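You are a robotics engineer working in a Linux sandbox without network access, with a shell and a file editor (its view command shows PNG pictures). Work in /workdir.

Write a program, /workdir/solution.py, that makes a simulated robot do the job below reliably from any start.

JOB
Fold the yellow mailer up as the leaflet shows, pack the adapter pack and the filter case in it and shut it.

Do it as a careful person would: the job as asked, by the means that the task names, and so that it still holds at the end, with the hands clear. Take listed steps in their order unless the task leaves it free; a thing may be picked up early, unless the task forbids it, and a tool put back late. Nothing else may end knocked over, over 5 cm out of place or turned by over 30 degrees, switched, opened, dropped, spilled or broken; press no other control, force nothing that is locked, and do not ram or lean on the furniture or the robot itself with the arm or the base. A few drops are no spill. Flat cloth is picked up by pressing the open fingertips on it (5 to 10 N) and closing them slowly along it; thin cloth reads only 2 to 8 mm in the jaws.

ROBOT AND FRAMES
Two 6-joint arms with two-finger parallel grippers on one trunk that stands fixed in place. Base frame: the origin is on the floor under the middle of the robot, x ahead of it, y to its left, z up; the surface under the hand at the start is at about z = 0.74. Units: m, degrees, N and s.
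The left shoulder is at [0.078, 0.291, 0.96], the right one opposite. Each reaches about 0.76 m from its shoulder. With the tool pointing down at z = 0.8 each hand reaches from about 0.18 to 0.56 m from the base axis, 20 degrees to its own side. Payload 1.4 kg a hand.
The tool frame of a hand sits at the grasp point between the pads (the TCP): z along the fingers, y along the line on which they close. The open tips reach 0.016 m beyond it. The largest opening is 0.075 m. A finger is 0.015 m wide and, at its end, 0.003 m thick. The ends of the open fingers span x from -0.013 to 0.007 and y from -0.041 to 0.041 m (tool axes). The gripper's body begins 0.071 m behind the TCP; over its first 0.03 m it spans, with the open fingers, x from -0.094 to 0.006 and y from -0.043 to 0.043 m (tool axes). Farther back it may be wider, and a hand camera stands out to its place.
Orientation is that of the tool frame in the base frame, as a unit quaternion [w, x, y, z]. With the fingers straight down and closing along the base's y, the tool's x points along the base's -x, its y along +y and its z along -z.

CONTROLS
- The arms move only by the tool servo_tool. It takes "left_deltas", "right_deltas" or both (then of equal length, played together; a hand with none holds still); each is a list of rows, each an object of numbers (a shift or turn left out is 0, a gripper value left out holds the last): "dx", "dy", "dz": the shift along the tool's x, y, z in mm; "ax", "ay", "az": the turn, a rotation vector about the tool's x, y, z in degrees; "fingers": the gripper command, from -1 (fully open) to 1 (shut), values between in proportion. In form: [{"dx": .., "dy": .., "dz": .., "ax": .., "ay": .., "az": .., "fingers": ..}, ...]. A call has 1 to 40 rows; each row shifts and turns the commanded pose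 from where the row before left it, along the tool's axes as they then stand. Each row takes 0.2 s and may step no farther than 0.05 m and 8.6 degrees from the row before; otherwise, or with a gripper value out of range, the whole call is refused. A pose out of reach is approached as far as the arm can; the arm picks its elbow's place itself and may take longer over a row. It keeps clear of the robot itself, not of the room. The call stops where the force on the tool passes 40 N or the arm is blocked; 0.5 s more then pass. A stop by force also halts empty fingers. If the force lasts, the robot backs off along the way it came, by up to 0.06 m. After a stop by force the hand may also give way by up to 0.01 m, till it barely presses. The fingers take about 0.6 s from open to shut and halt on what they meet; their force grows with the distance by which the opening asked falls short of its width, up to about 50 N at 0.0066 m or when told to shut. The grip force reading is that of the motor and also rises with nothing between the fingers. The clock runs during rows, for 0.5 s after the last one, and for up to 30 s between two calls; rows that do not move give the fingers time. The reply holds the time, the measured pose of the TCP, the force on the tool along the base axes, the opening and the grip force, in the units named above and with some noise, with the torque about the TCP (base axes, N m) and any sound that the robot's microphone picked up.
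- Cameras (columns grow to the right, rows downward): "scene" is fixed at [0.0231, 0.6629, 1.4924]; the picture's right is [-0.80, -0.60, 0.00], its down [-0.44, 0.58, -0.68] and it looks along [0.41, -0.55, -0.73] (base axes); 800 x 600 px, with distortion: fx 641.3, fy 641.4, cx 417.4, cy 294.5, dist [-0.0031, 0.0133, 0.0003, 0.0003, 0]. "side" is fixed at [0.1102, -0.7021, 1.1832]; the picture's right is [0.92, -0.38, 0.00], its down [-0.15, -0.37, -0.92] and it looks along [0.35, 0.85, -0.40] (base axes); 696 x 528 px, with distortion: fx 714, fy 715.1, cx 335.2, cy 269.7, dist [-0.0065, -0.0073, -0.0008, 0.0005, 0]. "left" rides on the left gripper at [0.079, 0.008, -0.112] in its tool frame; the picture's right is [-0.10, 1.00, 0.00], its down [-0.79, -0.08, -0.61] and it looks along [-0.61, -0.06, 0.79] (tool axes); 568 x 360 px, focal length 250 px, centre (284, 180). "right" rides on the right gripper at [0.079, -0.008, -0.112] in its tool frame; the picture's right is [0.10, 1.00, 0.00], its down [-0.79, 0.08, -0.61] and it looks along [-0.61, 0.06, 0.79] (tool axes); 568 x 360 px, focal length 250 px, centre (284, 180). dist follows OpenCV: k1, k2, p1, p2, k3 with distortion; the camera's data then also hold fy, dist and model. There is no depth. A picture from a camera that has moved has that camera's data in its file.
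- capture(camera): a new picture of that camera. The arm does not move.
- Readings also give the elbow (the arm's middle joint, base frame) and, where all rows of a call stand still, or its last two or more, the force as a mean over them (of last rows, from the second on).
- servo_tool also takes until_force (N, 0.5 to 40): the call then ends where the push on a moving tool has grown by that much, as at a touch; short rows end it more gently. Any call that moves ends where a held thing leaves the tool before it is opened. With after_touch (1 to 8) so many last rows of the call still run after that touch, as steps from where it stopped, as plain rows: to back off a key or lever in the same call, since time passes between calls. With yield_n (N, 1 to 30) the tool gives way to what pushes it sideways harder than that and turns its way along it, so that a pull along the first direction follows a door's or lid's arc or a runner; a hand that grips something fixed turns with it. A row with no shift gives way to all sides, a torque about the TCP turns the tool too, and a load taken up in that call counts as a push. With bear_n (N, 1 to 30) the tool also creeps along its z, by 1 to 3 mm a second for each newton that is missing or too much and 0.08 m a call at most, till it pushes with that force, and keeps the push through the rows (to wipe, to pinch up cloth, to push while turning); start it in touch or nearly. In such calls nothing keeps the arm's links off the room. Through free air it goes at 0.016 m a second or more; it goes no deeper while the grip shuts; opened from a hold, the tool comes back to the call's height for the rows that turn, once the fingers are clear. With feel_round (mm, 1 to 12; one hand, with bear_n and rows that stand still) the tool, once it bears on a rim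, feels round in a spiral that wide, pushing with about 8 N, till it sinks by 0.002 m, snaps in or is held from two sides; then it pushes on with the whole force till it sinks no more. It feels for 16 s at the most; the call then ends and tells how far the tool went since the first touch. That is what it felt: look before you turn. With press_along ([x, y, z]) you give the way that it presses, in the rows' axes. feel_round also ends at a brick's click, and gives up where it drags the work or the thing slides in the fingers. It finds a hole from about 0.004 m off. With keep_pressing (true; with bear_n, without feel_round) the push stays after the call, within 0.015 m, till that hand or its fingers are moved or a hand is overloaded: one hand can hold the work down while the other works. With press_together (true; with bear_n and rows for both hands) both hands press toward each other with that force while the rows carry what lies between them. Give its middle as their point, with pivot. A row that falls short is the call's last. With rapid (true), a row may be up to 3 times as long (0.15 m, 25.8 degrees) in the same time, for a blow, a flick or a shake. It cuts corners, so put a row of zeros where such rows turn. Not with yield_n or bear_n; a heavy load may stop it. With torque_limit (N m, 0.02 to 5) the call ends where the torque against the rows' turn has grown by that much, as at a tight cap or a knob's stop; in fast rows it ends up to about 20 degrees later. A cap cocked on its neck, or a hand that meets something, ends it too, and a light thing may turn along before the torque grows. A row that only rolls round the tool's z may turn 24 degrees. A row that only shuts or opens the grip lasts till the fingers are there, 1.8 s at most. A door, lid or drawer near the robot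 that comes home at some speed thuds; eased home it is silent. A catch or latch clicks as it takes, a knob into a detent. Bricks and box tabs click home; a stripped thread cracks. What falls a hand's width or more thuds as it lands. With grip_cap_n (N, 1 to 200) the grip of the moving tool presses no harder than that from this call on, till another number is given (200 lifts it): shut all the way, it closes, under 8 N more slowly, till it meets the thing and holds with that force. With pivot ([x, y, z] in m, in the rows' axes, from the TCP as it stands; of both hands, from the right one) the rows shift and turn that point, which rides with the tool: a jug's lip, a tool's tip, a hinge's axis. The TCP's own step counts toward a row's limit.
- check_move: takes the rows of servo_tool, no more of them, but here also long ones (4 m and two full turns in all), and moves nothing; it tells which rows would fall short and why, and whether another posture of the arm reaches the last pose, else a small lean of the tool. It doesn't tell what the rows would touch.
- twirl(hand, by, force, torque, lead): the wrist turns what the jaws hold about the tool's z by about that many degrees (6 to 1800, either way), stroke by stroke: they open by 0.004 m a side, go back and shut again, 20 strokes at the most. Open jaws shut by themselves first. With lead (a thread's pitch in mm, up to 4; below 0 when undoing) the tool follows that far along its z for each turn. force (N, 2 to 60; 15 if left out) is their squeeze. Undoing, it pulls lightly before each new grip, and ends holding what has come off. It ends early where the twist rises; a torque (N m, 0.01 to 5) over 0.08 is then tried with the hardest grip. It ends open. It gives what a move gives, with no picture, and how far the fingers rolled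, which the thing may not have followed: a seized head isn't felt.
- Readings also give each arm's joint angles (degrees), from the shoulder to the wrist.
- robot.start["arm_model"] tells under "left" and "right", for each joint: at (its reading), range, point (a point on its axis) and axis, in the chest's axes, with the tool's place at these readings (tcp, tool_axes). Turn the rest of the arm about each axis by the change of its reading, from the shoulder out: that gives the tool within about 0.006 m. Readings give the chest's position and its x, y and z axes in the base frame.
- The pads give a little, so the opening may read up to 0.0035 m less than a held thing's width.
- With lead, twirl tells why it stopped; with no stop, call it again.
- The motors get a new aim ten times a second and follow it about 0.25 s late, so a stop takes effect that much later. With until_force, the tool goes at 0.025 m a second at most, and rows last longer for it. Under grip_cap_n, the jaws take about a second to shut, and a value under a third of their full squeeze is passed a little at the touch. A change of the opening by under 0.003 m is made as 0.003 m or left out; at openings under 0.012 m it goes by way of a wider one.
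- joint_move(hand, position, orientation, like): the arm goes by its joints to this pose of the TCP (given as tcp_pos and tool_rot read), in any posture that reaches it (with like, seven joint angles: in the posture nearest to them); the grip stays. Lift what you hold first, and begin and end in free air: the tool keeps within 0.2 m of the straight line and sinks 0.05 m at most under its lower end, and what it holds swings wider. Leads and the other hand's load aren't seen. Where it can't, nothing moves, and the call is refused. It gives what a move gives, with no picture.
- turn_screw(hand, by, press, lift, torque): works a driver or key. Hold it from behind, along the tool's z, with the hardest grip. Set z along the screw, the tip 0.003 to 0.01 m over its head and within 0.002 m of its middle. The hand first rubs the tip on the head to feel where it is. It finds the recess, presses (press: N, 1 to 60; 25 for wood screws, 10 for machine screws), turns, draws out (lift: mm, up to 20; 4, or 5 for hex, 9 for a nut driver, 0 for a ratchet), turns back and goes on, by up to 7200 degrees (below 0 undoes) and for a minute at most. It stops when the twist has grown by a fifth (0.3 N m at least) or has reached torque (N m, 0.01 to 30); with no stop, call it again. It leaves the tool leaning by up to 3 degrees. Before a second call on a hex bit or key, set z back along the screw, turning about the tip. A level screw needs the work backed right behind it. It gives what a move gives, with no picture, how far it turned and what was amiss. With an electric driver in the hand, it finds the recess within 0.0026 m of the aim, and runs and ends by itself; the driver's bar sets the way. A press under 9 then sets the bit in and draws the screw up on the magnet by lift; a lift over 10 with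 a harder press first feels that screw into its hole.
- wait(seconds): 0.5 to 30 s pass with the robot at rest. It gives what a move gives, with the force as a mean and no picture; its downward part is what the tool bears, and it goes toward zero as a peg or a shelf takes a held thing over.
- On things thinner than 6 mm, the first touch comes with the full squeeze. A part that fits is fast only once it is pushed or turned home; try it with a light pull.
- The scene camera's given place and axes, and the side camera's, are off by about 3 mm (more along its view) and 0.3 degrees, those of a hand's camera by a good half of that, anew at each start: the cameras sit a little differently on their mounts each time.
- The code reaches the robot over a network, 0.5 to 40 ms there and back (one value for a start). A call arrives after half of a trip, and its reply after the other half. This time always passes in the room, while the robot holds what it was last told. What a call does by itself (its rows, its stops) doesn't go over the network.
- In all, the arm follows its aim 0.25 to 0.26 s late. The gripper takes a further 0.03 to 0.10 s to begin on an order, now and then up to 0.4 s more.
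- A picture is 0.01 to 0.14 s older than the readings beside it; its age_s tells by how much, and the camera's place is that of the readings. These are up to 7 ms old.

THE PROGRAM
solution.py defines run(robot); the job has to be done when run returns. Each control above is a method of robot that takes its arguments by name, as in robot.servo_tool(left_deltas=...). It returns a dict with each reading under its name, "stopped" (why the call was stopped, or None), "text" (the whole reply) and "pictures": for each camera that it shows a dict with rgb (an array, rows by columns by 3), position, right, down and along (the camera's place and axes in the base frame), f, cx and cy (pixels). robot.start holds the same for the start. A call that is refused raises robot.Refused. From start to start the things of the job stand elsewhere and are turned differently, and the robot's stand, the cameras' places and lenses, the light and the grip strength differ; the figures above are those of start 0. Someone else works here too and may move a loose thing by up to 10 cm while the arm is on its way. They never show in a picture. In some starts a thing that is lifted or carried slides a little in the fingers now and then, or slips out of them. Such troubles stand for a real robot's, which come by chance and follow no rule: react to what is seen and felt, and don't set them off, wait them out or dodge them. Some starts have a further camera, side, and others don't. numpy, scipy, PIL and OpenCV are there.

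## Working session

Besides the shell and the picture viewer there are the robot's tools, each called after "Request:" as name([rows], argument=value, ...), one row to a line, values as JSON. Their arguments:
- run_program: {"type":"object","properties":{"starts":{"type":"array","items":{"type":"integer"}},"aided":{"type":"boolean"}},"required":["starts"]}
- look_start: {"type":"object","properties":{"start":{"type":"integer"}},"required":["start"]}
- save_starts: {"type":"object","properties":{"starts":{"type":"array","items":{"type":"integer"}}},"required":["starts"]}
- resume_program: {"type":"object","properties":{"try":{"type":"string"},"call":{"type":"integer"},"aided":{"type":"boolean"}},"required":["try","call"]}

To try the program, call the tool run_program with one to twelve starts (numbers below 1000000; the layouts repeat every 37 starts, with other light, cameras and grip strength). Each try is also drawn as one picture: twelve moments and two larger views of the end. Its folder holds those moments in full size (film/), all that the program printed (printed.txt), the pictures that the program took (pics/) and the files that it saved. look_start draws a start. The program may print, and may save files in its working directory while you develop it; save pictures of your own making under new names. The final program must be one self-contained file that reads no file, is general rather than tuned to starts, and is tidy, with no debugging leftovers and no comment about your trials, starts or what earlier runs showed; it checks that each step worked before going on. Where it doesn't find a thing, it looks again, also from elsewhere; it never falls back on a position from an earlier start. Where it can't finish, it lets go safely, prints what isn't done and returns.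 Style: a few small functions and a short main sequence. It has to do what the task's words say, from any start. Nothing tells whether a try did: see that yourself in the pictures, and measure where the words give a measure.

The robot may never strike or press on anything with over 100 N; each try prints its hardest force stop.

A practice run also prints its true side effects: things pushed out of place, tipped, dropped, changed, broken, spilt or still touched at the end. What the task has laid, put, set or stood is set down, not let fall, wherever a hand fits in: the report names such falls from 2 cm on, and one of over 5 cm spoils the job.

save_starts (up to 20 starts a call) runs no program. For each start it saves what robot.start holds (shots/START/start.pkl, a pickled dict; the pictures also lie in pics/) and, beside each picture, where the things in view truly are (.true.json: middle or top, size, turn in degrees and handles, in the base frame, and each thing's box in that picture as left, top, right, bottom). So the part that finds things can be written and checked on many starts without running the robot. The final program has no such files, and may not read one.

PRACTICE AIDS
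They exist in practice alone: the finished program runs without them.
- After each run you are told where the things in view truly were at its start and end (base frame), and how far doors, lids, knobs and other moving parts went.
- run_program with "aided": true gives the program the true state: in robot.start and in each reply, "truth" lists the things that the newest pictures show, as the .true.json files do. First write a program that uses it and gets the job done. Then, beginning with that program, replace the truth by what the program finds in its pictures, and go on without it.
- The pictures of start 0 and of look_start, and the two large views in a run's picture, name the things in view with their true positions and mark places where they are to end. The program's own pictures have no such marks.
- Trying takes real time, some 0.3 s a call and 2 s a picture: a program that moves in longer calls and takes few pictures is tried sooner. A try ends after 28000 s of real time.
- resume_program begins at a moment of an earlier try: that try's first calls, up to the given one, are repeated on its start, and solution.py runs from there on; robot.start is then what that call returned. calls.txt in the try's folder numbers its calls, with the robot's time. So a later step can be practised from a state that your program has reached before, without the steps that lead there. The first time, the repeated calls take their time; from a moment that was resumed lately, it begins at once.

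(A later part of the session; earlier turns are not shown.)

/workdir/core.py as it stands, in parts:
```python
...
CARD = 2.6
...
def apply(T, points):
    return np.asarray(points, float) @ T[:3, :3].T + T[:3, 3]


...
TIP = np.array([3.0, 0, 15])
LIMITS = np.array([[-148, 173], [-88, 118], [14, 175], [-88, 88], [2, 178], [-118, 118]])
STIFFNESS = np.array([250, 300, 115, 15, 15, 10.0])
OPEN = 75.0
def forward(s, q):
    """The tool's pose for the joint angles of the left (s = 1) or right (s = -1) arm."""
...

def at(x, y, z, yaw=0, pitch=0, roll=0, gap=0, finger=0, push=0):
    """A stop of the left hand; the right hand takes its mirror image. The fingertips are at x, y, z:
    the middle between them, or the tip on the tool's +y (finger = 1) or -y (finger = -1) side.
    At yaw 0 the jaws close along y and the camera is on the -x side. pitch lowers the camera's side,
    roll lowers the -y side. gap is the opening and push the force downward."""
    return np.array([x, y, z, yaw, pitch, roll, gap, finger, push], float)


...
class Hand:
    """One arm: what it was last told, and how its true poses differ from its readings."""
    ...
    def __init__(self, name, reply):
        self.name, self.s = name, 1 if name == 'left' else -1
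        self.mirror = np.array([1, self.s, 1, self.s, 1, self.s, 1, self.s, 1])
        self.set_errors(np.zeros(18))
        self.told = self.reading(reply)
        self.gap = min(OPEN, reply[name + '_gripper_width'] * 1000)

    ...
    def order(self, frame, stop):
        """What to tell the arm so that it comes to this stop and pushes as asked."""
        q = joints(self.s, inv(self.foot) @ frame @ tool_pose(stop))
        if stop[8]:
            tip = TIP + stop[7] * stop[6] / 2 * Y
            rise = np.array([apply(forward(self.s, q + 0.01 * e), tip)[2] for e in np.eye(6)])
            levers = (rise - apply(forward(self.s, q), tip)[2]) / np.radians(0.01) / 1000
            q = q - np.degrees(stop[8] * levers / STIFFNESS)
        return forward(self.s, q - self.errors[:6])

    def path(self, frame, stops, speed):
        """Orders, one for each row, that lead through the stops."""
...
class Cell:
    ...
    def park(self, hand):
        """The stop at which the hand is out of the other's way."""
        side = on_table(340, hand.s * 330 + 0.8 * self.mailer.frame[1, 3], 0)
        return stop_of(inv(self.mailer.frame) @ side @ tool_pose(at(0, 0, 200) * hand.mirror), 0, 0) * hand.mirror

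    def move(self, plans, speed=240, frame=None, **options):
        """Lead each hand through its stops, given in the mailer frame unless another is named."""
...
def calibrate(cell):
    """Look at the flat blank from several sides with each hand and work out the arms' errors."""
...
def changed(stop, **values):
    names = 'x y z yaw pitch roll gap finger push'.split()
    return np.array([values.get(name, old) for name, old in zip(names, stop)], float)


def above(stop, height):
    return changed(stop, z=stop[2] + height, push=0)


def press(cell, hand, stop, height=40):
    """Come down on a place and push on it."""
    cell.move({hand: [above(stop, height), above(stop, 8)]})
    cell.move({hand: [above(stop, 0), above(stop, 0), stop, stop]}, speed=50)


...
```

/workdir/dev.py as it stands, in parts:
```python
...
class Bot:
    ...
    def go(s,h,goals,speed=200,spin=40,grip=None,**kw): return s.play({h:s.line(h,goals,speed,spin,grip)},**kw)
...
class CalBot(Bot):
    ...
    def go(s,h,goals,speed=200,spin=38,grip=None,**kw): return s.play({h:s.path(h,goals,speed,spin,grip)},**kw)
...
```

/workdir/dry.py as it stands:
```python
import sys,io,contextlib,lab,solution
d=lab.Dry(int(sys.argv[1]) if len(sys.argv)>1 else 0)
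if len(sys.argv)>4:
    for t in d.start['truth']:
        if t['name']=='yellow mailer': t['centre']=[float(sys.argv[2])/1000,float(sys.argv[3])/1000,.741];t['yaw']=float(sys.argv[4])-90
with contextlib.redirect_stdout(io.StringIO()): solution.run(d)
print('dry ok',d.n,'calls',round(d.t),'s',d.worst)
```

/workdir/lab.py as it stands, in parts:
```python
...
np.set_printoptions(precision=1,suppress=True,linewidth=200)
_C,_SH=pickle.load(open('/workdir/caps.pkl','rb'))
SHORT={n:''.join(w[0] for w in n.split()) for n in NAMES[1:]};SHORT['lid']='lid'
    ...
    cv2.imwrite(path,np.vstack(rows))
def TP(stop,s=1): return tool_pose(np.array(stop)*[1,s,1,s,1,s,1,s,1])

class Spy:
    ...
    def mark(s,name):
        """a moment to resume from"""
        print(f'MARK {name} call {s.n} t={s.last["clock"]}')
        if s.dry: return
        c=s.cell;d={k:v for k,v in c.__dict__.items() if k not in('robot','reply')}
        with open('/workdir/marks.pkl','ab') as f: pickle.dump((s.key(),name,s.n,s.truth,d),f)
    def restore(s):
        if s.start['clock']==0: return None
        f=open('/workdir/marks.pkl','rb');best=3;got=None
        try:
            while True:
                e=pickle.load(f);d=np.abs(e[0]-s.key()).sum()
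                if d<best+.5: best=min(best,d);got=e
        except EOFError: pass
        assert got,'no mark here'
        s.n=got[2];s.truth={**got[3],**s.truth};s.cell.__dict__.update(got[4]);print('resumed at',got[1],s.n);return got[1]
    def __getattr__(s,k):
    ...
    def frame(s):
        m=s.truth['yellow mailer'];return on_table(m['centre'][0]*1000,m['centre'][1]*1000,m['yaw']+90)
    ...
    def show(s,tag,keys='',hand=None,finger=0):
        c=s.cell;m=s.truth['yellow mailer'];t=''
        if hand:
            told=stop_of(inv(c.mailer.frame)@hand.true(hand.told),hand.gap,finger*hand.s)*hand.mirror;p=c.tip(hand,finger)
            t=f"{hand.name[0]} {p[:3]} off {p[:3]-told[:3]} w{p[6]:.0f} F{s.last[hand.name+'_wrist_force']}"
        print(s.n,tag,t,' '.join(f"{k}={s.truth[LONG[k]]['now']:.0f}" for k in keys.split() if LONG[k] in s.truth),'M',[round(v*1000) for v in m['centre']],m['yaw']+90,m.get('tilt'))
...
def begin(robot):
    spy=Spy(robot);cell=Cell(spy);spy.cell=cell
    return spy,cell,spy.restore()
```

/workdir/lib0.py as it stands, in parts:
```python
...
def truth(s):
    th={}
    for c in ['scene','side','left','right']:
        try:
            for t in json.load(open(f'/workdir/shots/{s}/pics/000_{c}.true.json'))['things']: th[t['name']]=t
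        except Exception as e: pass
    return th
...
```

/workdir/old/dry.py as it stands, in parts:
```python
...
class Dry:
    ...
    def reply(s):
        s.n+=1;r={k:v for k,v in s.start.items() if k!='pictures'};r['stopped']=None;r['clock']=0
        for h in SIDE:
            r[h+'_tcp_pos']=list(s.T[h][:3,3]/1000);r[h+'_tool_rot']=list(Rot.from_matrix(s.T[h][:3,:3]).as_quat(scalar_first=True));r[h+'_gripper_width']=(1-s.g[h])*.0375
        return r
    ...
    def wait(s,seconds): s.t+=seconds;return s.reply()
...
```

Request:
resume_program(try="runs/030_start0", call=23, aided=true)

```text
start 0: the program ran to its end; ended at 58 s after 17 calls; force stops 0; side effects: none; picture: runs/034_start0/film.png
truly, at the start (base frame, m): yellow mailer middle [0.395, 0.176, 0.741], turned -80.0 degrees; adapter pack middle [0.385, -0.105, 0.753], turned -3.0 degrees; yellow mailer inside top [0.399, 0.177, 0.743], turned -80.0 degrees; filter case middle [0.379, -0.195, 0.752], turned -3.0 degrees; goods tray middle [0.382, -0.15, 0.746], turned -3.0 degrees; yellow mailer right inner wall middle [0.427, -0.007, 0.741], turned to 0.0 degrees (shut 90.0, open 0.0); yellow mailer right front ear middle [0.33, 0.053, 0.741], turned to -0.0 degrees (shut 90.0, open 0.0); yellow mailer right wall top middle [0.422, 0.026, 0.741], turned to 0.0 degrees (shut 90.0, open 0.0); yellow mailer right outer wall middle [0.416, 0.059, 0.741], turned to -0.0 degrees (shut 90.0, open 0.0); yellow mailer front wall middle [0.309, 0.161, 0.741], turned to 0.0 degrees (shut 90.0, open 0.0); yellow mailer left front ear middle [0.291, 0.269, 0.741], turned to -0.0 degrees (shut 90.0, open 0.0); yellow mailer left outer wall middle [0.374, 0.293, 0.741],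 turned to -0.0 degrees (shut 90.0, open 0.0); yellow mailer right back ear middle [0.498, 0.083, 0.741], turned to 0.0 degrees (shut 90.0, open 0.0); yellow mailer back wall middle [0.481, 0.191, 0.741], turned to -0.0 degrees (shut 90.0, open 0.0); yellow mailer left wall top middle [0.368, 0.327, 0.741], turned to 0.0 degrees (shut 90.0, open 0.0); yellow mailer left inner wall middle [0.362, 0.359, 0.741], turned to 0.0 degrees (shut 90.0, open 0.0)
truly, at the end (base frame, m): yellow mailer middle [0.429, 0.186, 0.742], turned -97.0 degrees; adapter pack middle [0.385, -0.105, 0.753], turned -3.0 degrees; yellow mailer inside top [0.433, 0.186, 0.743], turned -97.0 degrees; filter case middle [0.379, -0.195, 0.752], turned -3.0 degrees; yellow mailer front wall middle [0.344, 0.196, 0.752], turned to 20.7 degrees (shut 90.0, open 0.0); yellow mailer right outer wall middle [0.414, 0.068, 0.742], turned to 0.4 degrees (shut 90.0, open 0.0); yellow mailer right wall top middle [0.41, 0.034, 0.742], turned to -0.1 degrees (shut 90.0, open 0.0); yellow mailer right back ear middle [0.5, 0.067, 0.742], turned to 0.3 degrees (shut 90.0, open 0.0); yellow mailer right front ear middle [0.332, 0.087, 0.752], turned to 0.0 degrees (shut 90.0, open 0.0); yellow mailer back wall middle [0.515, 0.176, 0.742], turned to -0.0 degrees (shut 90.0, open 0.0); yellow mailer left front ear middle [0.359, 0.305, 0.752], turned to 0.0 degrees (shut 90.0, open 0.0); yellow mailer right inner wall middle [0.406, 0.001, 0.742], turned to -0.0 degrees (shut 90.0, open 0.0); yellow mailer left outer wall middle [0.443, 0.304, 0.742], turned to 0.0 degrees (shut 90.0, open 0.0); yellow mailer right lid wing middle [0.589, 0.067, 0.742], turned to 0.2 degrees (shut 90.0, open 0.0); yellow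 mailer lid middle [0.6, 0.165, 0.742], turned to 0.0 degrees (shut 90.0, open 0.0); yellow mailer left wall top middle [0.447, 0.338, 0.742], turned to -0.0 degrees (shut 90.0, open 0.0)
truly, parts that move: yellow mailer right inner wall turns from 90 (shut) to 0 (open) degrees: 0 at the start, 0 to 0 on the way, -0 at the end; yellow mailer right front ear turns from 90 (shut) to 0 (open) degrees: -0 at the start, -0 to -0 on the way, 0 at the end; yellow mailer right wall top turns from 90 (shut) to 0 (open) degrees: 0 at the start, -0.1 to 0 on the way, -0.1 at the end; yellow mailer right outer wall turns from 90 (shut) to 0 (open) degrees: -0 at the start, -0 to 0.9 on the way, 0.4 at the end; yellow mailer front wall turns from 90 (shut) to 0 (open) degrees: 0 at the start, 0 to 48.7 on the way, 20.7 at the end; yellow mailer left front ear turns from 90 (shut) to 0 (open) degrees: -0 at the start, -0 to -0 on the way, 0 at the end; yellow mailer left outer wall turns from 90 (shut) to 0 (open) degrees: -0 at the start, -0 to 0.2 on the way, 0 at the end; yellow mailer right back ear turns from 90 (shut) to 0 (open) degrees: 0 at the start, 0 to 0.3 on the way, 0.3 at the end
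resumed at cal 23
25 press l [-48.5  24.2   3.6] off [ 5.2 -0.9  5.5] w75 F[2.1, -0.8, 13.6] fw=0 M [395, 176, 741] 10.0 0
26 shut l [-50.1  25.4   3.4] off [3.1 0.6 5. ] w68 F[-1.0, -4.6, 14.4] fw=0 M [394, 176, 741] 10.0 0
27 rolled l [-51.2  25.3   5.4] off [-10.9   5.    9.6] w60 F[-1.6, -0.8, 10.2] fw=6 M [395, 176, 741] 10.0 0
28 off l [-60.2  24.1  49.9] off [-0.2 -0.9 -0.1] w75 F[0.7, -0.3, 1.6] fw=6 M [396, 176, 742] 10.0 0
MARK caught call 28 t=42.1
31 hold r [22.2 49.7 -0.4] off [ 12.2 -23.5  28.4] w0 F[3.2, 0.3, 14.9] fw=6 M [396, 177, 741] 10.0 0
32 low l [-125.3   25.3    5.8] off [-0.3  0.3  0.8] w60 F[-3.0, 2.5, 2.6] fw=6 M [396, 177, 741] 10.0 0
33 30 l [-109.1   28.1   21.5] off [-11.9   3.1  -3.3] w60 F[-3.3, -1.0, -0.6] fw=22 lfe=0 rfe=0 M [397, 178, 742] 9.0 0
34 90 l [-81.   38.1  44.9] off [-24.5  13.1  -3.4] w60 F[-9.3, 2.8, -0.5] fw=49 lfe=0 rfe=0 M [406, 182, 741] 4.0 0
35 150 l [-64.8  45.7  21.2] off [-49.1  20.7  -3.6] w60 F[-13.4, 0.5, 6.1] fw=36 lfe=0 rfe=0 M [424, 185, 741] -4.0 0
36 170 l [-64.   51.6   6.4] off [-53.8  26.6  -3.1] w61 F[-13.8, 3.0, 5.4] fw=19 lfe=0 rfe=0 M [430, 185, 741] -6.0 0
37 176 l [-63.8  52.4   2.2] off [-54.2  27.4  -2.3] w61 F[-12.4, 3.2, 8.9] fw=16 lfe=0 rfe=0 M [432, 185, 741] -6.0 0
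38 180 l [-64.1  52.7   1.8] off [-54.6  27.7   0.5] w60 F[-15.0, 2.7, 19.3] fw=16 lfe=0 rfe=0 M [432, 185, 741] -6.0 0
39 up l [-59.4  24.8  88.4] off [ 0.6 -0.2 -1.6] w60 F[1.2, -1.0, -1.8] fw=21 lfe=0 rfe=0 M [432, 185, 741] -6.0 0
40 up r [24.3 50.3 91.5] off [-0.7  0.3 -1.1] w0 F[8.0, 4.3, -2.1] fw=21 M [429, 186, 742] -7.0 0
MARK front call 40 t=58.1
```

```bash
cd /workdir && python - <<'EOF'
s=open('/workdir/core.py').read()
s=s.replace('STIFFNESS = np.array([250, 300, 115, 15, 15, 10.0])','STIFFNESS = np.array([350, 420, 160, 21, 21, 14.0])')
s=s.replace("gap=0, finger=0, push=0):","gap=0, finger=0, push=0, fx=0, fy=0):")
s=s.replace("gap is the opening and push the force downward.","gap is the opening, push the force downward, fx and fy that along x and y.")
s=s.replace("gap, finger, push], float)","gap, finger, push, fx, fy], float)")
s=s.replace("self.s, 1, self.s, 1, self.s, 1, self.s, 1])","self.s, 1, self.s, 1, self.s, 1, self.s, 1, 1, self.s])")
a=s.index("        if stop[8]:");b=s.index("        return forward(self.s, q - self.errors[:6])")
s=s[:a]+'''        if stop[8:].any():
            tip = TIP + stop[7] * stop[6] / 2 * Y
            moved = np.array([apply(forward(self.s, q + 0.01 * e), tip) for e in np.eye(6)])
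            levers = (moved - apply(forward(self.s, q), tip)) / np.radians(0.01) / 1000
            q = q + np.degrees(levers @ frame[:3, :3] @ (stop[9], stop[10], -stop[8]) / STIFFNESS)
'''+s[b:]
s=s.replace("'x y z yaw pitch roll gap finger push'","'x y z yaw pitch roll gap finger push fx fy'")
s=s.replace("z=stop[2] + height, push=0)","z=stop[2] + height, push=0, fx=0, fy=0)")
open('/workdir/core.py','w').write(s)
s=open('/workdir/lab.py').read()
s=s.replace("[1,s,1,s,1,s,1,s,1])","[1,s,1,s,1,s,1,s,1,1,s])")
s=s.replace("s.cell.__dict__.update(got[4]);","s.cell.__dict__.update(got[4]);[setattr(h,'mirror',Hand(h.name,s.start).mirror) for h in (s.cell.left,s.cell.right)];")
open('/workdir/lab.py','w').write(s)
EOF
cat > solution.py <<'EOF'
import sys;sys.path.insert(0,'/workdir')
from lab import *
def way(a): return np.array([-np.cos(np.radians(a)),np.sin(np.radians(a))])
def run(robot):
    spy,cell,res=begin(robot);L,R=cell.left,cell.right
    if not res:
        cell.mailer.frame=spy.frame()
        if not spy.dry: calibrate(cell)
        cell.move({R:[cell.park(R)]})
        spy.mark('cal')
    stop=at(-47,25,CARD,-90,0,2.5,75,1,10)
    press(cell,L,stop,45);spy.show('press','fw',L,1)
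    cell.move({L:[changed(stop,gap=61)]*5},grip_cap_n=8);spy.show('shut','fw',L,1)
    cell.move({L:[changed(stop,gap=58,roll=-a) for a in range(0,29,1)]});spy.show('rolled','fw',L,1)
    cell.move({L:[changed(stop,roll=-28)]*2+[at(-47,25,30,-90,0,-28,75,1),at(-60,25,50,-90,0,20,75,1)]});spy.show('off','fw',L,1)
    spy.mark('caught')
    rest=spy.truth['front wall']['now'] if not spy.dry else 8
    hold=at(45,8,CARD,-90,40,0,60,0,18)
    cell.move({R:[changed(above(hold,100),y=100)]})
    press(cell,R,hold);spy.show('hold','fw',R)
    d=min(10,61*way(rest)[1]-2)
    def S(a):
        x,z=(-56.5,1.3)+61*way(a)-d*way(max(a,70))
        f=3*way(a+90)+(3*way(a)[0]*way(a)*(a<90))
        return at(x,25,z,-90,0,20,60,-1,-f[1],f[0])
    s0=above(S(rest),0)
    cell.move({L:[changed(s0,x=-130,z=30),changed(s0,x=-125),s0]});spy.show('low','fw',L,-1)
    for aa in ([rest,rest+5,20,30],[45,60],[75,90],[105,120],[135,150],[160,170],[176]):
        cell.move({L:[S(a) for a in aa]},speed=80);spy.show(aa[-1],'fw lfe rfe',L,-1)
    cell.move({L:[S(a) for a in (160,140,120)]+[changed(s0,x=-60,z=90)]});spy.show('up','fw lfe rfe',L,-1)
    cell.move({R:[above(hold,0),above(hold,90)]});spy.show('up','fw',R)
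    spy.mark('front')
EOF
python dry.py 0
```

```text
!! 1 run 9 grip,arm,shelf,limL,limR [  inf 139.8 172.    2.7  15.1] rows [0 0 0 0 0] [19. 16. 92. 72. 90. 19.]
!! 13 run 29 grip,arm,shelf,limL,limR [  3.   -1.  124.6  42.8  22.8] rows [1 0 0 0 0] [ 33.  15. 130.  18. 104. -49.]
!! 14 run 29 grip,arm,shelf,limL,limR [  1.5 -16.  151.7  47.6  22.8] rows [0 1 0 0 0] [ 29.  20. 125.  18. 103. -53.]
!! 15 run 29 grip,arm,shelf,limL,limR [  1.5 -35.  164.9  51.1  22.8] rows [0 1 0 0 0] [ 27.  26. 123.  15. 102. -54.]
!! 16 run 29 grip,arm,shelf,limL,limR [  1.8 -37.6 164.9  52.4  22.8] rows [1 0 1 0 0] [ 27.  29. 123.  12. 101. -55.]
!! 17 run 29 grip,arm,shelf,limL,limR [  1.5 -35.  163.6  52.3  22.8] rows [0 0 0 0 0] [ 27.  31. 123.  11. 101. -55.]
!! 18 run 30 grip,arm,shelf,limL,limR [  1.2 -37.6 136.3  47.8  22.8] rows [1 0 4 4 0] [ 33.  10. 127.  28. 104. -48.]
Traceback (most recent call last):
  File "/workdir/dry.py", line 6, in <module>
    with contextlib.redirect_stdout(io.StringIO()): solution.run(d)
                                                    ~~~~~~~~~~~~^^^
  File "/workdir/solution.py", line 31, in run
    cell.move({R:[above(hold,0),above(hold,90)]});spy.show('up','fw',R)
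    ~~~~~~~~~^^^^^^^^^^^^^^^^^^^^^^^^^^^^^^^^^^^^
  File "/workdir/core.py", line 401, in move
    paths = {hand: hand.path(frame, stops, speed) for hand, stops in plans.items()}
                   ~~~~~~~~~^^^^^^^^^^^^^^^^^^^^^
  File "/workdir/core.py", line 366, in path
    orders = [self.order(frame, stop) for stop in line]
              ~~~~~~~~~~^^^^^^^^^^^^^
  File "/workdir/core.py", line 350, in order
    q = joints(self.s, inv(self.foot) @ frame @ tool_pose(stop))
  File "/workdir/core.py", line 297, in joints
    raise Failed('a place is out of reach')
core.Failed: a place is out of reach
```

```bash
cd /workdir && sed -i 's/hold=at(45,8,CARD,-90,40,0,60,0,18)/hold=at(25,50,CARD,0,10,-40,0,0,22)/; s/changed(above(hold,100),y=100)/above(hold,100)/' solution.py && python dry.py 0
```

```text
dry ok 19 calls 31 s [14.9 30.7 59.1  2.7 15.1]!! 1 run 9 grip,arm,shelf,limL,limR [  inf 139.8 172.    2.7  15.1] rows [0 0 0 0 0] [19. 16. 92. 72. 90. 19.]
```

Request:
resume_program(try="runs/030_start0", call=23, aided=true)

```text
start 0: the program ran to its end; ended at 62 s after 18 calls; force stops 0; side effects: none; picture: runs/035_start0/film.png
truly, at the start (base frame, m): yellow mailer middle [0.395, 0.176, 0.741], turned -80.0 degrees; adapter pack middle [0.385, -0.105, 0.753], turned -3.0 degrees; yellow mailer inside top [0.399, 0.177, 0.743], turned -80.0 degrees; filter case middle [0.379, -0.195, 0.752], turned -3.0 degrees; goods tray middle [0.382, -0.15, 0.746], turned -3.0 degrees; yellow mailer right inner wall middle [0.427, -0.007, 0.741], turned to 0.0 degrees (shut 90.0, open 0.0); yellow mailer right front ear middle [0.33, 0.053, 0.741], turned to -0.0 degrees (shut 90.0, open 0.0); yellow mailer right wall top middle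 [0.422, 0.026, 0.741], turned to 0.0 degrees (shut 90.0, open 0.0); yellow mailer right outer wall middle [0.416, 0.059, 0.741], turned to -0.0 degrees (shut 90.0, open 0.0); yellow mailer front wall middle [0.309, 0.161, 0.741], turned to 0.0 degrees (shut 90.0, open 0.0); yellow mailer left front ear middle [0.291, 0.269, 0.741], turned to -0.0 degrees (shut 90.0, open 0.0); yellow mailer left outer wall middle [0.374, 0.293, 0.741], turned to -0.0 degrees (shut 90.0, open 0.0); yellow mailer right back ear middle [0.498, 0.083, 0.741], turned to 0.0 degrees (shut 90.0, open 0.0); yellow mailer back wall middle [0.481, 0.191, 0.741], turned to -0.0 degrees (shut 90.0, open 0.0); yellow mailer left wall top middle [0.368, 0.327, 0.741], turned to 0.0 degrees (shut 90.0, open 0.0); yellow mailer left inner wall middle [0.362, 0.359, 0.741], turned to 0.0 degrees (shut 90.0, open 0.0)
truly, at the end (base frame, m): yellow mailer middle [0.396, 0.177, 0.741], turned -80.0 degrees; adapter pack middle [0.385, -0.105, 0.753], turned -3.0 degrees; yellow mailer inside top [0.4, 0.178, 0.743], turned -80.0 degrees; filter case middle [0.379, -0.195, 0.752], turned -3.0 degrees; yellow mailer right outer wall middle [0.416, 0.06, 0.742], turned to 0.0 degrees (shut 90.0, open 0.0); yellow mailer front wall middle [0.31, 0.162, 0.744], turned to 5.0 degrees (shut 90.0, open 0.0); yellow mailer right back ear middle [0.499, 0.083, 0.742], turned to 0.0 degrees (shut 90.0, open 0.0); yellow mailer back wall middle [0.482, 0.192, 0.742], turned to 0.0 degrees (shut 90.0, open 0.0); yellow mailer right wall top middle [0.422, 0.026, 0.742], turned to -0.0 degrees (shut 90.0, open 0.0); yellow mailer left front ear middle [0.293, 0.271, 0.744], turned to 0.0 degrees (shut 90.0,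 open 0.0); yellow mailer left outer wall middle [0.375, 0.294, 0.742], turned to 0.1 degrees (shut 90.0, open 0.0); yellow mailer right front ear middle [0.33, 0.054, 0.744], turned to 0.0 degrees (shut 90.0, open 0.0); yellow mailer right inner wall middle [0.427, -0.006, 0.742], turned to -0.0 degrees (shut 90.0, open 0.0); yellow mailer left wall top middle [0.369, 0.328, 0.742], turned to -0.0 degrees (shut 90.0, open 0.0); yellow mailer right lid wing middle [0.583, 0.109, 0.742], turned to 0.0 degrees (shut 90.0, open 0.0); yellow mailer lid middle [0.566, 0.206, 0.742], turned to -0.0 degrees (shut 90.0, open 0.0)
truly, parts that move: yellow mailer right inner wall turns from 90 (shut) to 0 (open) degrees: 0 at the start, 0 to 0 on the way, -0 at the end; yellow mailer right front ear turns from 90 (shut) to 0 (open) degrees: -0 at the start, -0 to -0 on the way, 0 at the end; yellow mailer right wall top turns from 90 (shut) to 0 (open) degrees: 0 at the start, 0 to 0 on the way, -0 at the end; yellow mailer right outer wall turns from 90 (shut) to 0 (open) degrees: -0 at the start, -0 to -0 on the way, 0 at the end; yellow mailer front wall turns from 90 (shut) to 0 (open) degrees: 0 at the start, 0 to 5 on the way, 5 at the end; yellow mailer left front ear turns from 90 (shut) to 0 (open) degrees: -0 at the start, -0 to -0 on the way, 0 at the end; yellow mailer left outer wall turns from 90 (shut) to 0 (open) degrees: -0 at the start, -0 to 0.1 on the way, 0.1 at the end; yellow mailer right back ear turns from 90 (shut) to 0 (open) degrees: 0 at the start, 0 to 0 on the way, 0 at the end
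resumed at cal 23
25 press l [-49.4  24.    3.6] off [ 5.7 -1.1  6.3] w74 F[3.5, -1.4, 14.3] fw=0 M [395, 176, 741] 10.0 0
26 shut l [-50.4  25.4   3. ] off [4.  0.6 5.4] w68 F[-1.9, -4.7, 17.7] fw=0 M [394, 176, 741] 10.0 0
27 rolled l [-52.   25.    5.1] off [-12.9   5.6  10.7] w57 F[-1.9, -0.6, 10.8] fw=4 M [395, 176, 741] 10.0 0
28 off l [-59.7  24.2  50. ] off [ 0.3 -0.8  0. ] w75 F[0.8, -1.7, 0.5] fw=4 M [395, 176, 742] 10.0 0
MARK caught call 28 t=45.1
31 hold r [20.8 51.1 -2.2] off [ 16.2 -29.9  35.7] w0 F[2.5, -0.6, 20.0] fw=4 M [395, 177, 741] 10.0 0
32 low l [-116.3   25.7    3.5] off [0.2 0.7 0.1] w60 F[-2.9, 2.0, 1.7] fw=4 M [395, 177, 741] 10.0 0
33 30 l [-102.9   22.7   31.5] off [-5.7  2.5 -1.7] w60 F[-3.0, 2.7, 1.1] fw=5 lfe=0 rfe=0 M [396, 177, 741] 10.0 0
34 60 l [-76.2  21.6  54.4] off [ 0.2  0.6 -0.6] w60 F[1.1, -0.4, -3.5] fw=5 lfe=0 rfe=0 M [396, 177, 741] 10.0 0
35 90 l [-46.6  21.7  62.6] off [ 0.8  0.2 -0.2] w60 F[-4.3, 1.4, 0.3] fw=5 lfe=0 rfe=0 M [396, 177, 741] 10.0 0
36 120 l [-20.6  22.6  54. ] off [-0.3  0.5  0.3] w60 F[-2.8, 1.8, 0.2] fw=5 lfe=0 rfe=0 M [396, 177, 741] 10.0 0
37 150 l [-3.8 24.6 30.5] off [-0.5  1.1  0.1] w60 F[-2.1, 1.2, 1.1] fw=5 lfe=0 rfe=0 M [396, 177, 741] 10.0 0
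38 170 l [-0.4 25.  10.7] off [-0.4  0.3  0.7] w60 F[-1.7, 0.6, 0.7] fw=5 lfe=0 rfe=0 M [396, 177, 741] 10.0 0
39 176 l [-0.7 25.8  4.9] off [-0.3  0.7  1.2] w60 F[-2.3, -0.3, 5.5] fw=5 lfe=0 rfe=0 M [396, 177, 741] 10.0 0
40 up l [-59.7  24.3  90.1] off [ 0.3 -0.7  0.1] w60 F[2.9, -1.8, -1.1] fw=5 lfe=0 rfe=0 M [396, 177, 741] 10.0 0
41 up r [25.  49.8 91.5] off [ 0.  -0.2 -1.1] w0 F[-0.3, 0.4, -2.2] fw=5 M [396, 177, 741] 10.0 0
MARK front call 41 t=61.7
```

```bash
cd /workdir && python - <<'EOF'
s=open('/workdir/solution.py').read()
a=s.index("    stop=at(-47");b=s.index("    spy.mark('caught')")
s=s[:a]+'''    stop=at(-46,25,CARD,-90,0,2.5,75,1,4)
    press(cell,L,stop,45);spy.show('press','fw',L,1)
    cell.move({L:[changed(stop,gap=65)]*4+[changed(stop,gap=65,push=16,roll=0)]*2},grip_cap_n=5);spy.show('shut','fw',L,1);print(cell.reply['left_gripper_force'])
    stop=changed(stop,push=16)
    cell.move({L:[changed(stop,gap=60,roll=0)]*2},grip_cap_n=14);spy.show('shut','fw',L,1);print(cell.reply['left_gripper_force'])
    for a0 in (0,20):
        cell.move({L:[changed(stop,gap=57,roll=-a) for a in range(a0+4,a0+21,4)]});spy.show('rolled','fw',L,1);print(cell.reply['left_gripper_force'])
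    cell.move({L:[changed(stop,roll=-40)]*2+[at(-47,25,30,-90,0,-40,75,1),at(-60,25,50,-90,0,20,75,1)]});spy.show('off','fw',L,1)
'''+s[b:]
s=s.replace("f=3*way(a+90)+(3*way(a)[0]*way(a)*(a<90))","f=3*way(a+90)+(5*way(a)[0]*way(a)*(a<90))")
open('/workdir/solution.py','w').write(s)
EOF
python dry.py 0
```

```text
dry ok 21 calls 30 s [14.9 30.7 59.1  2.7 15.1]!! 1 run 9 grip,arm,shelf,limL,limR [  inf 139.8 172.    2.7  15.1] rows [0 0 0 0 0] [19. 16. 92. 72. 90. 19.]
```

Request:
resume_program(try="runs/030_start0", call=23, aided=true)

```text
start 0: the program crashed; ended at 57 s after 17 calls; force stops 1, the hardest at 42 N; side effects: mailer is still touched; mailer front is still touched; picture: runs/036_start0/film.png
truly, at the start (base frame, m): yellow mailer middle [0.395, 0.176, 0.741], turned -80.0 degrees; adapter pack middle [0.385, -0.105, 0.753], turned -3.0 degrees; yellow mailer inside top [0.399, 0.177, 0.743], turned -80.0 degrees; filter case middle [0.379, -0.195, 0.752], turned -3.0 degrees; goods tray middle [0.382, -0.15, 0.746], turned -3.0 degrees; yellow mailer right inner wall middle [0.427, -0.007, 0.741], turned to 0.0 degrees (shut 90.0, open 0.0); yellow mailer right front ear middle [0.33, 0.053, 0.741], turned to -0.0 degrees (shut 90.0, open 0.0); yellow mailer right wall top middle [0.422, 0.026, 0.741], turned to 0.0 degrees (shut 90.0, open 0.0); yellow mailer right outer wall middle [0.416, 0.059, 0.741], turned to -0.0 degrees (shut 90.0, open 0.0); yellow mailer front wall middle [0.309, 0.161, 0.741], turned to 0.0 degrees (shut 90.0, open 0.0); yellow mailer left front ear middle [0.291, 0.269, 0.741], turned to -0.0 degrees (shut 90.0, open 0.0); yellow mailer left outer wall middle [0.374, 0.293, 0.741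], turned to -0.0 degrees (shut 90.0, open 0.0); yellow mailer right back ear middle [0.498, 0.083, 0.741], turned to 0.0 degrees (shut 90.0, open 0.0); yellow mailer back wall middle [0.481, 0.191, 0.741], turned to -0.0 degrees (shut 90.0, open 0.0); yellow mailer left wall top middle [0.368, 0.327, 0.741], turned to 0.0 degrees (shut 90.0, open 0.0); yellow mailer left inner wall middle [0.362, 0.359, 0.741], turned to 0.0 degrees (shut 90.0, open 0.0)
truly, at the end (base frame, m): yellow mailer middle [0.396, 0.177, 0.741], turned -80.0 degrees; adapter pack middle [0.385, -0.105, 0.753], turned -3.0 degrees; yellow mailer inside top [0.4, 0.178, 0.743], turned -80.0 degrees; filter case middle [0.379, -0.195, 0.752], turned -3.0 degrees; yellow mailer front wall middle [0.367, 0.172, 0.754], turned to 154.6 degrees (shut 90.0, open 0.0); yellow mailer right outer wall middle [0.417, 0.06, 0.742], turned to 0.0 degrees (shut 90.0, open 0.0); yellow mailer right front ear middle [0.375, 0.073, 0.773], turned to -55.2 degrees (shut 90.0, open 0.0); yellow mailer right back ear middle [0.5, 0.084, 0.742], turned to 0.0 degrees (shut 90.0, open 0.0); yellow mailer back wall middle [0.482, 0.192, 0.741], turned to 0.0 degrees (shut 90.0, open 0.0); yellow mailer left front ear middle [0.341, 0.268, 0.773], turned to -55.2 degrees (shut 90.0, open 0.0); yellow mailer right wall top middle [0.423, 0.026, 0.742], turned to -0.0 degrees (shut 90.0, open 0.0); yellow mailer left outer wall middle [0.376, 0.294, 0.742], turned to 0.0 degrees (shut 90.0, open 0.0); yellow mailer left back ear middle [0.462, 0.3, 0.742], turned to 0.0 degrees (shut 90.0, open 0.0); yellow mailer right inner wall middle [0.428, -0.006, 0.742], turned to -0.0 degrees (shut 90.0, open 0.0); yellow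 mailer left wall top middle [0.37, 0.328, 0.742], turned to -0.0 degrees (shut 90.0, open 0.0); yellow mailer right lid wing middle [0.584, 0.109, 0.742], turned to 0.0 degrees (shut 90.0, open 0.0)
truly, parts that move: yellow mailer right inner wall turns from 90 (shut) to 0 (open) degrees: 0 at the start, 0 to 0 on the way, -0 at the end; yellow mailer right front ear turns from 90 (shut) to 0 (open) degrees: -0 at the start, -55.2 to -0 on the way, -55.2 at the end; yellow mailer right wall top turns from 90 (shut) to 0 (open) degrees: 0 at the start, 0 to 0 on the way, -0 at the end; yellow mailer right outer wall turns from 90 (shut) to 0 (open) degrees: -0 at the start, -0 to -0 on the way, 0 at the end; yellow mailer front wall turns from 90 (shut) to 0 (open) degrees: 0 at the start, 0 to 154.6 on the way, 154.6 at the end; yellow mailer left front ear turns from 90 (shut) to 0 (open) degrees: -0 at the start, -55.2 to -0 on the way, -55.2 at the end; yellow mailer left outer wall turns from 90 (shut) to 0 (open) degrees: -0 at the start, -0 to 0.1 on the way, 0 at the end; yellow mailer right back ear turns from 90 (shut) to 0 (open) degrees: 0 at the start, 0 to 0 on the way, 0 at the end
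 [-25.7  11.2  23.2] w57 F[-2.0, -0.2, 14.3] fw=7 M [396, 176, 742] 10.0 0
0.1
30 off l [-60.4  25.1  50.2] off [-0.4  0.1  0.2] w75 F[3.5, -1.4, -1.2] fw=7 M [396, 176, 742] 10.0 0
MARK caught call 30 t=43.9
33 hold r [21.4 50.3 -2. ] off [ 16.7 -30.6  35.9] w0 F[0.6, -0.2, 18.7] fw=7 M [396, 177, 741] 10.0 0
34 low l [-115.2   25.5    4.4] off [0.  0.5 0.8] w60 F[-2.0, 2.4, 1.1] fw=7 M [396, 177, 741] 10.0 0
35 30 l [-106.5   24.7   26.7] off [-13.8   6.3  -4.6] w60 F[-1.6, -1.0, -5.1] fw=28 lfe=0 rfe=0 M [396, 177, 741] 10.0 0
36 60 l [-88.8  25.4  47.6] off [-14.2   5.   -4.6] w60 F[-6.1, 0.7, -3.0] fw=54 lfe=0 rfe=0 M [396, 177, 741] 10.0 0
37 90 l [-62.8  25.9  56.2] off [-15.4   4.5  -3.6] w60 F[-7.9, 1.5, 1.8] fw=81 lfe=0 rfe=0 M [396, 177, 741] 10.0 0
38 120 l [-33.2  26.   49.9] off [-11.4   3.8  -1.2] w60 F[-6.0, 1.1, 4.0] fw=115 lfe=0 rfe=0 M [396, 177, 741] 10.0 0
39 150 l [-14.   26.5  33.5] off [-8.1  3.   4.6] w60 F[-5.1, -2.5, 16.2] fw=143 lfe=-14 rfe=-14 M [396, 177, 741] 10.0 0
  !STOP 40 stopped in row 2 (left hand): the force on the tool passed its limit at 42 N (the readings are from after the stop); the commanded pose is now the measured one clock: 57.3
left_tcp_pos: [0.4078, 0.201, 0.7863]
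left_tool_rot: [0.078, 0.653, 0.742, 0.126]
left_wrist_force: [-1.6, -0.6, 8.0]
left_torque: [-0.05, 0.16, 0.06]
left_gripper_width: 0.0601
left_gripper_force: 0.1
left_joint angles: [27.1, 28.9, 0.0, 119.1, 19.5, 101.7, -57.0]
left_elbow: [0.1912, 0.2329, 1.1909]
right_tcp_pos: [0.4237, 0.1276, 0.7705]
right_tool_rot: [0.025, -0.071, 0.914, 0.398]
right_wrist_force: [-2.0, -2.4, 2.7]
right_torque: [0.11, 0.02, 0.01]
right_gripper_width: 0.0
right_gripper_force: 38.6
right_joint angles: [37.2, 63.5, 0.0, 70.5, 13.6, 53.9, 39.1]
right_elbow: [0.
Traceback (most recent call last):
  File "solution.py", line 32, in run
    cell.move({L:[S(a) for a in aa]},speed=80);spy.show(aa[-1],'fw lfe rfe',L,-1)
    ~~~~~~~~~^^^^^^^^^^^^^^^^^^^^^^^^^^^^^^^^^
  File "/workdir/core.py", line 411, in move
    raise Failed(f"the arm stopped: {self.reply['stopped']}")
core.Failed: the arm stopped: stopped in row 2 (left hand): the force on the tool passed its limit at 42 N (the readings are from after the stop); the commanded pose is now the measured one
```

```bash
cd /workdir && head -12 runs/036_start0/printed.txt; python - <<'EOF'
s=open('/workdir/solution.py').read()
a=s.index("    stop=at(-46");b=s.index("    spy.mark('caught')")
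blk=s[a:b]
s=s[:a]+"    if res!='caught':\n"+''.join('    '+l+'\n' for l in (blk+"    spy.mark('caught')").splitlines())+s[b+len("    spy.mark('caught')\n"):]
a=s.index("    for aa in ([rest")
s=s[:a]+'''    def go(aa,tag=''): cell.move({L:[S(a) for a in aa]},speed=80);spy.show(f'{tag}{aa[-1]}','fw lfe rfe',L,-1)
    go([rest,rest+5,20,30,45,60,75,90,105,120])
    for a in (128,134,140): go([a])
    def back(): go([120,100,80,50],'back')
    back()
    go([80,100,120,140]);back()
    go([80,100,120,140]);spy.wait(seconds=15);spy.show('held','fw lfe rfe');back()
    go([80,100,120,140])
    for a in (144,148,152,156,160,164,168):
        go([a])
        if cell.reply['left_wrist_force'][2]>28: break
    back()
'''
open('/workdir/solution.py','w').write(s)
EOF
python dry.py 0
```

```text
resumed at cal 23
25 press l [-46.4  24.7   4.3] off [ 2.9 -0.3  3.9] w75 F[3.4, -2.2, 8.2] fw=0 M [395, 176, 741] 10.0 0
26 shut l [-50.7  26.1   2.8] off [5.8 2.  7.8] w68 F[-2.0, -4.7, 19.2] fw=2 M [395, 176, 741] 10.0 0
6.8
27 shut l [-50.4  26.3   2.6] off [5.7 2.3 7.5] w68 F[-5.3, -4.6, 21.2] fw=3 M [395, 176, 741] 10.0 0
14.3
28 rolled l [-52.9  25.7   4.1] off [-13.3   7.9  10.9] w57 F[1.9, -1.4, 17.5] fw=7 M [396, 176, 741] 10.0 0
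0.1
29 rolled l [-51.4  25.5   5.1] off [-25.7  11.2  23.2] w57 F[-2.0, -0.2, 14.3] fw=7 M [396, 176, 742] 10.0 0
0.1
30 off l [-60.4  25.1  50.2] off [-0.4  0.1  0.2] w75 F[3.5, -1.4, -1.2] fw=7 M [396, 176, 742] 10.0 0
MARK caught call 30 t=43.9
dry ok 31 calls 60 s [28.  30.7 59.1  2.7 15.1]!! 1 run 9 grip,arm,shelf,limL,limR [  inf 139.8 172.    2.7  15.1] rows [0 0 0 0 0] [19. 16. 92. 72. 90. 19.]
```

Request:
resume_program(try="runs/036_start0", call=30, aided=true)

```text
start 0: the program ran to its end; ended at 92 s after 23 calls; force stops 0; side effects: mailer is still touched; picture: runs/037_start0/film.png
truly, at the start (base frame, m): yellow mailer middle [0.395, 0.176, 0.741], turned -80.0 degrees; adapter pack middle [0.385, -0.105, 0.753], turned -3.0 degrees; yellow mailer inside top [0.399, 0.177, 0.743], turned -80.0 degrees; filter case middle [0.379, -0.195, 0.752], turned -3.0 degrees; goods tray middle [0.382, -0.15, 0.746], turned -3.0 degrees; yellow mailer right inner wall middle [0.427, -0.007, 0.741], turned to 0.0 degrees (shut 90.0, open 0.0); yellow mailer right front ear middle [0.33, 0.053, 0.741], turned to -0.0 degrees (shut 90.0, open 0.0); yellow mailer right wall top middle [0.422, 0.026, 0.741], turned to 0.0 degrees (shut 90.0, open 0.0); yellow mailer right outer wall middle [0.416, 0.059, 0.741], turned to -0.0 degrees (shut 90.0, open 0.0); yellow mailer front wall middle [0.309, 0.161, 0.741], turned to 0.0 degrees (shut 90.0, open 0.0); yellow mailer left front ear middle [0.291, 0.269, 0.741], turned to -0.0 degrees (shut 90.0, open 0.0); yellow mailer left outer wall middle [0.374, 0.293, 0.741], turned to -0.0 degrees (shut 90.0, open 0.0); yellow mailer right back ear middle [0.498, 0.083, 0.741], turned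 to 0.0 degrees (shut 90.0, open 0.0); yellow mailer back wall middle [0.481, 0.191, 0.741], turned to -0.0 degrees (shut 90.0, open 0.0); yellow mailer left wall top middle [0.368, 0.327, 0.741], turned to 0.0 degrees (shut 90.0, open 0.0); yellow mailer left inner wall middle [0.362, 0.359, 0.741], turned to 0.0 degrees (shut 90.0, open 0.0)
truly, at the end (base frame, m): yellow mailer middle [0.396, 0.177, 0.741], turned -80.0 degrees; adapter pack middle [0.385, -0.105, 0.753], turned -3.0 degrees; yellow mailer inside top [0.4, 0.178, 0.743], turned -80.0 degrees; filter case middle [0.379, -0.195, 0.752], turned -3.0 degrees; yellow mailer front wall middle [0.342, 0.167, 0.772], turned to 92.5 degrees (shut 90.0, open 0.0); yellow mailer right outer wall middle [0.417, 0.06, 0.742], turned to 0.0 degrees (shut 90.0, open 0.0); yellow mailer right back ear middle [0.5, 0.083, 0.742], turned to 0.0 degrees (shut 90.0, open 0.0); yellow mailer back wall middle [0.482, 0.192, 0.741], turned to 0.0 degrees (shut 90.0, open 0.0); yellow mailer left front ear middle [0.308, 0.268, 0.771], turned to -38.8 degrees (shut 90.0, open 0.0); yellow mailer right wall top middle [0.423, 0.026, 0.742], turned to -0.0 degrees (shut 90.0, open 0.0); yellow mailer right front ear middle [0.344, 0.062, 0.771], turned to -38.8 degrees (shut 90.0, open 0.0); yellow mailer right inner wall middle [0.428, -0.006, 0.742], turned to -0.0 degrees (shut 90.0, open 0.0); yellow mailer left outer wall middle [0.376, 0.294, 0.742], turned to 0.0 degrees (shut 90.0, open 0.0); yellow mailer right lid wing middle [0.584, 0.109, 0.742], turned to 0.0 degrees (shut 90.0, open 0.0); yellow mailer lid middle [0.566, 0.207, 0.742], turned to -0.0 degrees (shut 90.0, open 0.0); yellow mailer left wall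 top middle [0.37, 0.328, 0.742], turned to -0.0 degrees (shut 90.0, open 0.0)
truly, parts that move: yellow mailer right inner wall turns from 90 (shut) to 0 (open) degrees: 0 at the start, 0 to 0 on the way, -0 at the end; yellow mailer right front ear turns from 90 (shut) to 0 (open) degrees: -0 at the start, -78.9 to -0 on the way, -38.8 at the end; yellow mailer right wall top turns from 90 (shut) to 0 (open) degrees: 0 at the start, 0 to 0 on the way, -0 at the end; yellow mailer right outer wall turns from 90 (shut) to 0 (open) degrees: -0 at the start, -0 to -0 on the way, 0 at the end; yellow mailer front wall turns from 90 (shut) to 0 (open) degrees: 0 at the start, 0 to 162 on the way, 92.5 at the end; yellow mailer left front ear turns from 90 (shut) to 0 (open) degrees: -0 at the start, -78.9 to -0 on the way, -38.8 at the end; yellow mailer left outer wall turns from 90 (shut) to 0 (open) degrees: -0 at the start, -0 to 0.1 on the way, 0 at the end; yellow mailer right back ear turns from 90 (shut) to 0 (open) degrees: 0 at the start, 0 to 0 on the way, 0 at the end
resumed at caught 30
33 hold r [21.2 50.4 -1.8] off [ 16.6 -30.5  36.1] w0 F[1.3, -1.0, 20.5] fw=7 M [396, 177, 741] 10.0 0
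34 low l [-115.5   26.4    4.1] off [-0.4  1.4  0.4] w60 F[-2.7, 1.8, 2.6] fw=7 M [396, 177, 741] 10.0 0
35 120 l [-32.7  26.2  49.6] off [-10.9   4.   -1.5] w60 F[-5.4, 0.4, 4.2] fw=115 lfe=0 rfe=0 M [396, 177, 741] 10.0 0
36 128 l [-25.3  26.4  45.4] off [-8.9  3.9 -0.9] w60 F[-4.1, 0.7, 3.1] fw=125 lfe=0 rfe=0 M [396, 177, 741] 10.0 0
37 134 l [-20.2  26.5  41.7] off [-7.3  3.8 -0.4] w60 F[-6.7, 1.6, 3.2] fw=132 lfe=0 rfe=0 M [396, 177, 741] 10.0 0
38 140 l [-17.4  26.7  38.4] off [-7.6  3.7  0.9] w60 F[-6.1, 1.1, 6.9] fw=137 lfe=-3 rfe=-3 M [396, 177, 741] 10.0 0
39 back50 l [-82.1  20.1  46.9] off [-0.2  0.5  0.3] w60 F[3.4, -1.9, -1.5] fw=70 lfe=-1 rfe=-1 M [396, 177, 741] 10.0 0
40 140 l [-13.7  22.4  39.2] off [-4.  -0.6  1.7] w60 F[-5.5, -0.9, 7.9] fw=138 lfe=-6 rfe=-6 M [396, 177, 741] 10.0 0
41 back50 l [-83.5  20.   46.4] off [-1.6  0.3 -0.1] w60 F[3.8, -2.3, -1.3] fw=74 lfe=-1 rfe=-1 M [396, 177, 741] 10.0 0
42 140 l [-14.1  22.5  38.8] off [-4.3 -0.5  1.3] w60 F[-5.8, -1.5, 8.3] fw=139 lfe=-7 rfe=-7 M [396, 177, 741] 10.0 0
43 held  fw=140 lfe=-10 rfe=-10 M [396, 177, 741] 10.0 0
44 back50 l [-82.5  19.9  45.9] off [-0.6  0.2 -0.6] w60 F[2.6, -1.4, -0.9] fw=83 lfe=-1 rfe=-1 M [396, 177, 741] 10.0 0
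45 140 l [-13.4  22.9  38.6] off [-3.6 -0.1  1.1] w60 F[-4.7, -0.3, 9.7] fw=139 lfe=-8 rfe=-8 M [396, 177, 741] 10.0 0
46 144 l [-11.2  22.9  36.4] off [-3.1 -0.3  2.2] w60 F[-4.2, -2.2, 9.4] fw=143 lfe=-16 rfe=-16 M [396, 177, 741] 10.0 0
47 148 l [-9.5 23.4 33.7] off [-3.  -0.   2.9] w60 F[-4.5, -2.4, 12.9] fw=146 lfe=-24 rfe=-24 M [396, 177, 741] 10.0 0
48 152 l [-7.8 23.3 30.6] off [-2.5 -0.3  3.5] w60 F[-5.4, -2.8, 15.1] fw=149 lfe=-35 rfe=-35 M [396, 177, 741] 10.0 0
49 156 l [-5.3 23.1 26.7] off [-1.  -0.7  3.3] w60 F[-3.4, -2.6, 13.1] fw=154 lfe=-54 rfe=-54 M [396, 177, 741] 10.0 0
50 160 l [-3.7 23.1 22.7] off [-0.1 -1.   3.2] w60 F[-2.3, -2.4, 11.3] fw=159 lfe=-71 rfe=-71 M [396, 177, 741] 10.0 0
51 164 l [-3.1 23.4 20.5] off [-0.  -1.   4.9] w60 F[-7.5, -2.4, 19.8] fw=161 lfe=-78 rfe=-78 M [396, 177, 741] 10.0 0
52 168 l [-2.8 23.7 19.2] off [ 0.1 -0.9  7.7] w60 F[-8.7, -4.9, 28.9] fw=162 lfe=-79 rfe=-79 M [396, 177, 741] 10.0 0
53 back50 l [-81.9  20.4  46. ] off [-0.   0.7 -0.5] w60 F[2.7, -1.4, -0.6] fw=92 lfe=-39 rfe=-39 M [396, 177, 741] 10.0 0
```

```bash
cd /workdir && python - <<'EOF'
s=open('/workdir/solution.py').read()
a=s.index("    for a in (128,134,140)")
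s=s[:a]+'''    def back(): go([120,100,80,60],'back')
    go([130,140]);back()
    for k in range(4): go([90,120,140,140]);back()
    go([90,120,140,140]);spy.wait(seconds=10);back()
    go([90,120,140,140]);spy.wait(seconds=30);back()
    spy.wait(seconds=10);spy.show('later','fw')
'''
open('/workdir/solution.py','w').write(s)
EOF
python dry.py 0
```

```text
dry ok 30 calls 100 s [35.4 30.7 59.1  2.7 15.1]!! 1 run 9 grip,arm,shelf,limL,limR [  inf 139.8 172.    2.7  15.1] rows [0 0 0 0 0] [19. 16. 92. 72. 90. 19.]
```

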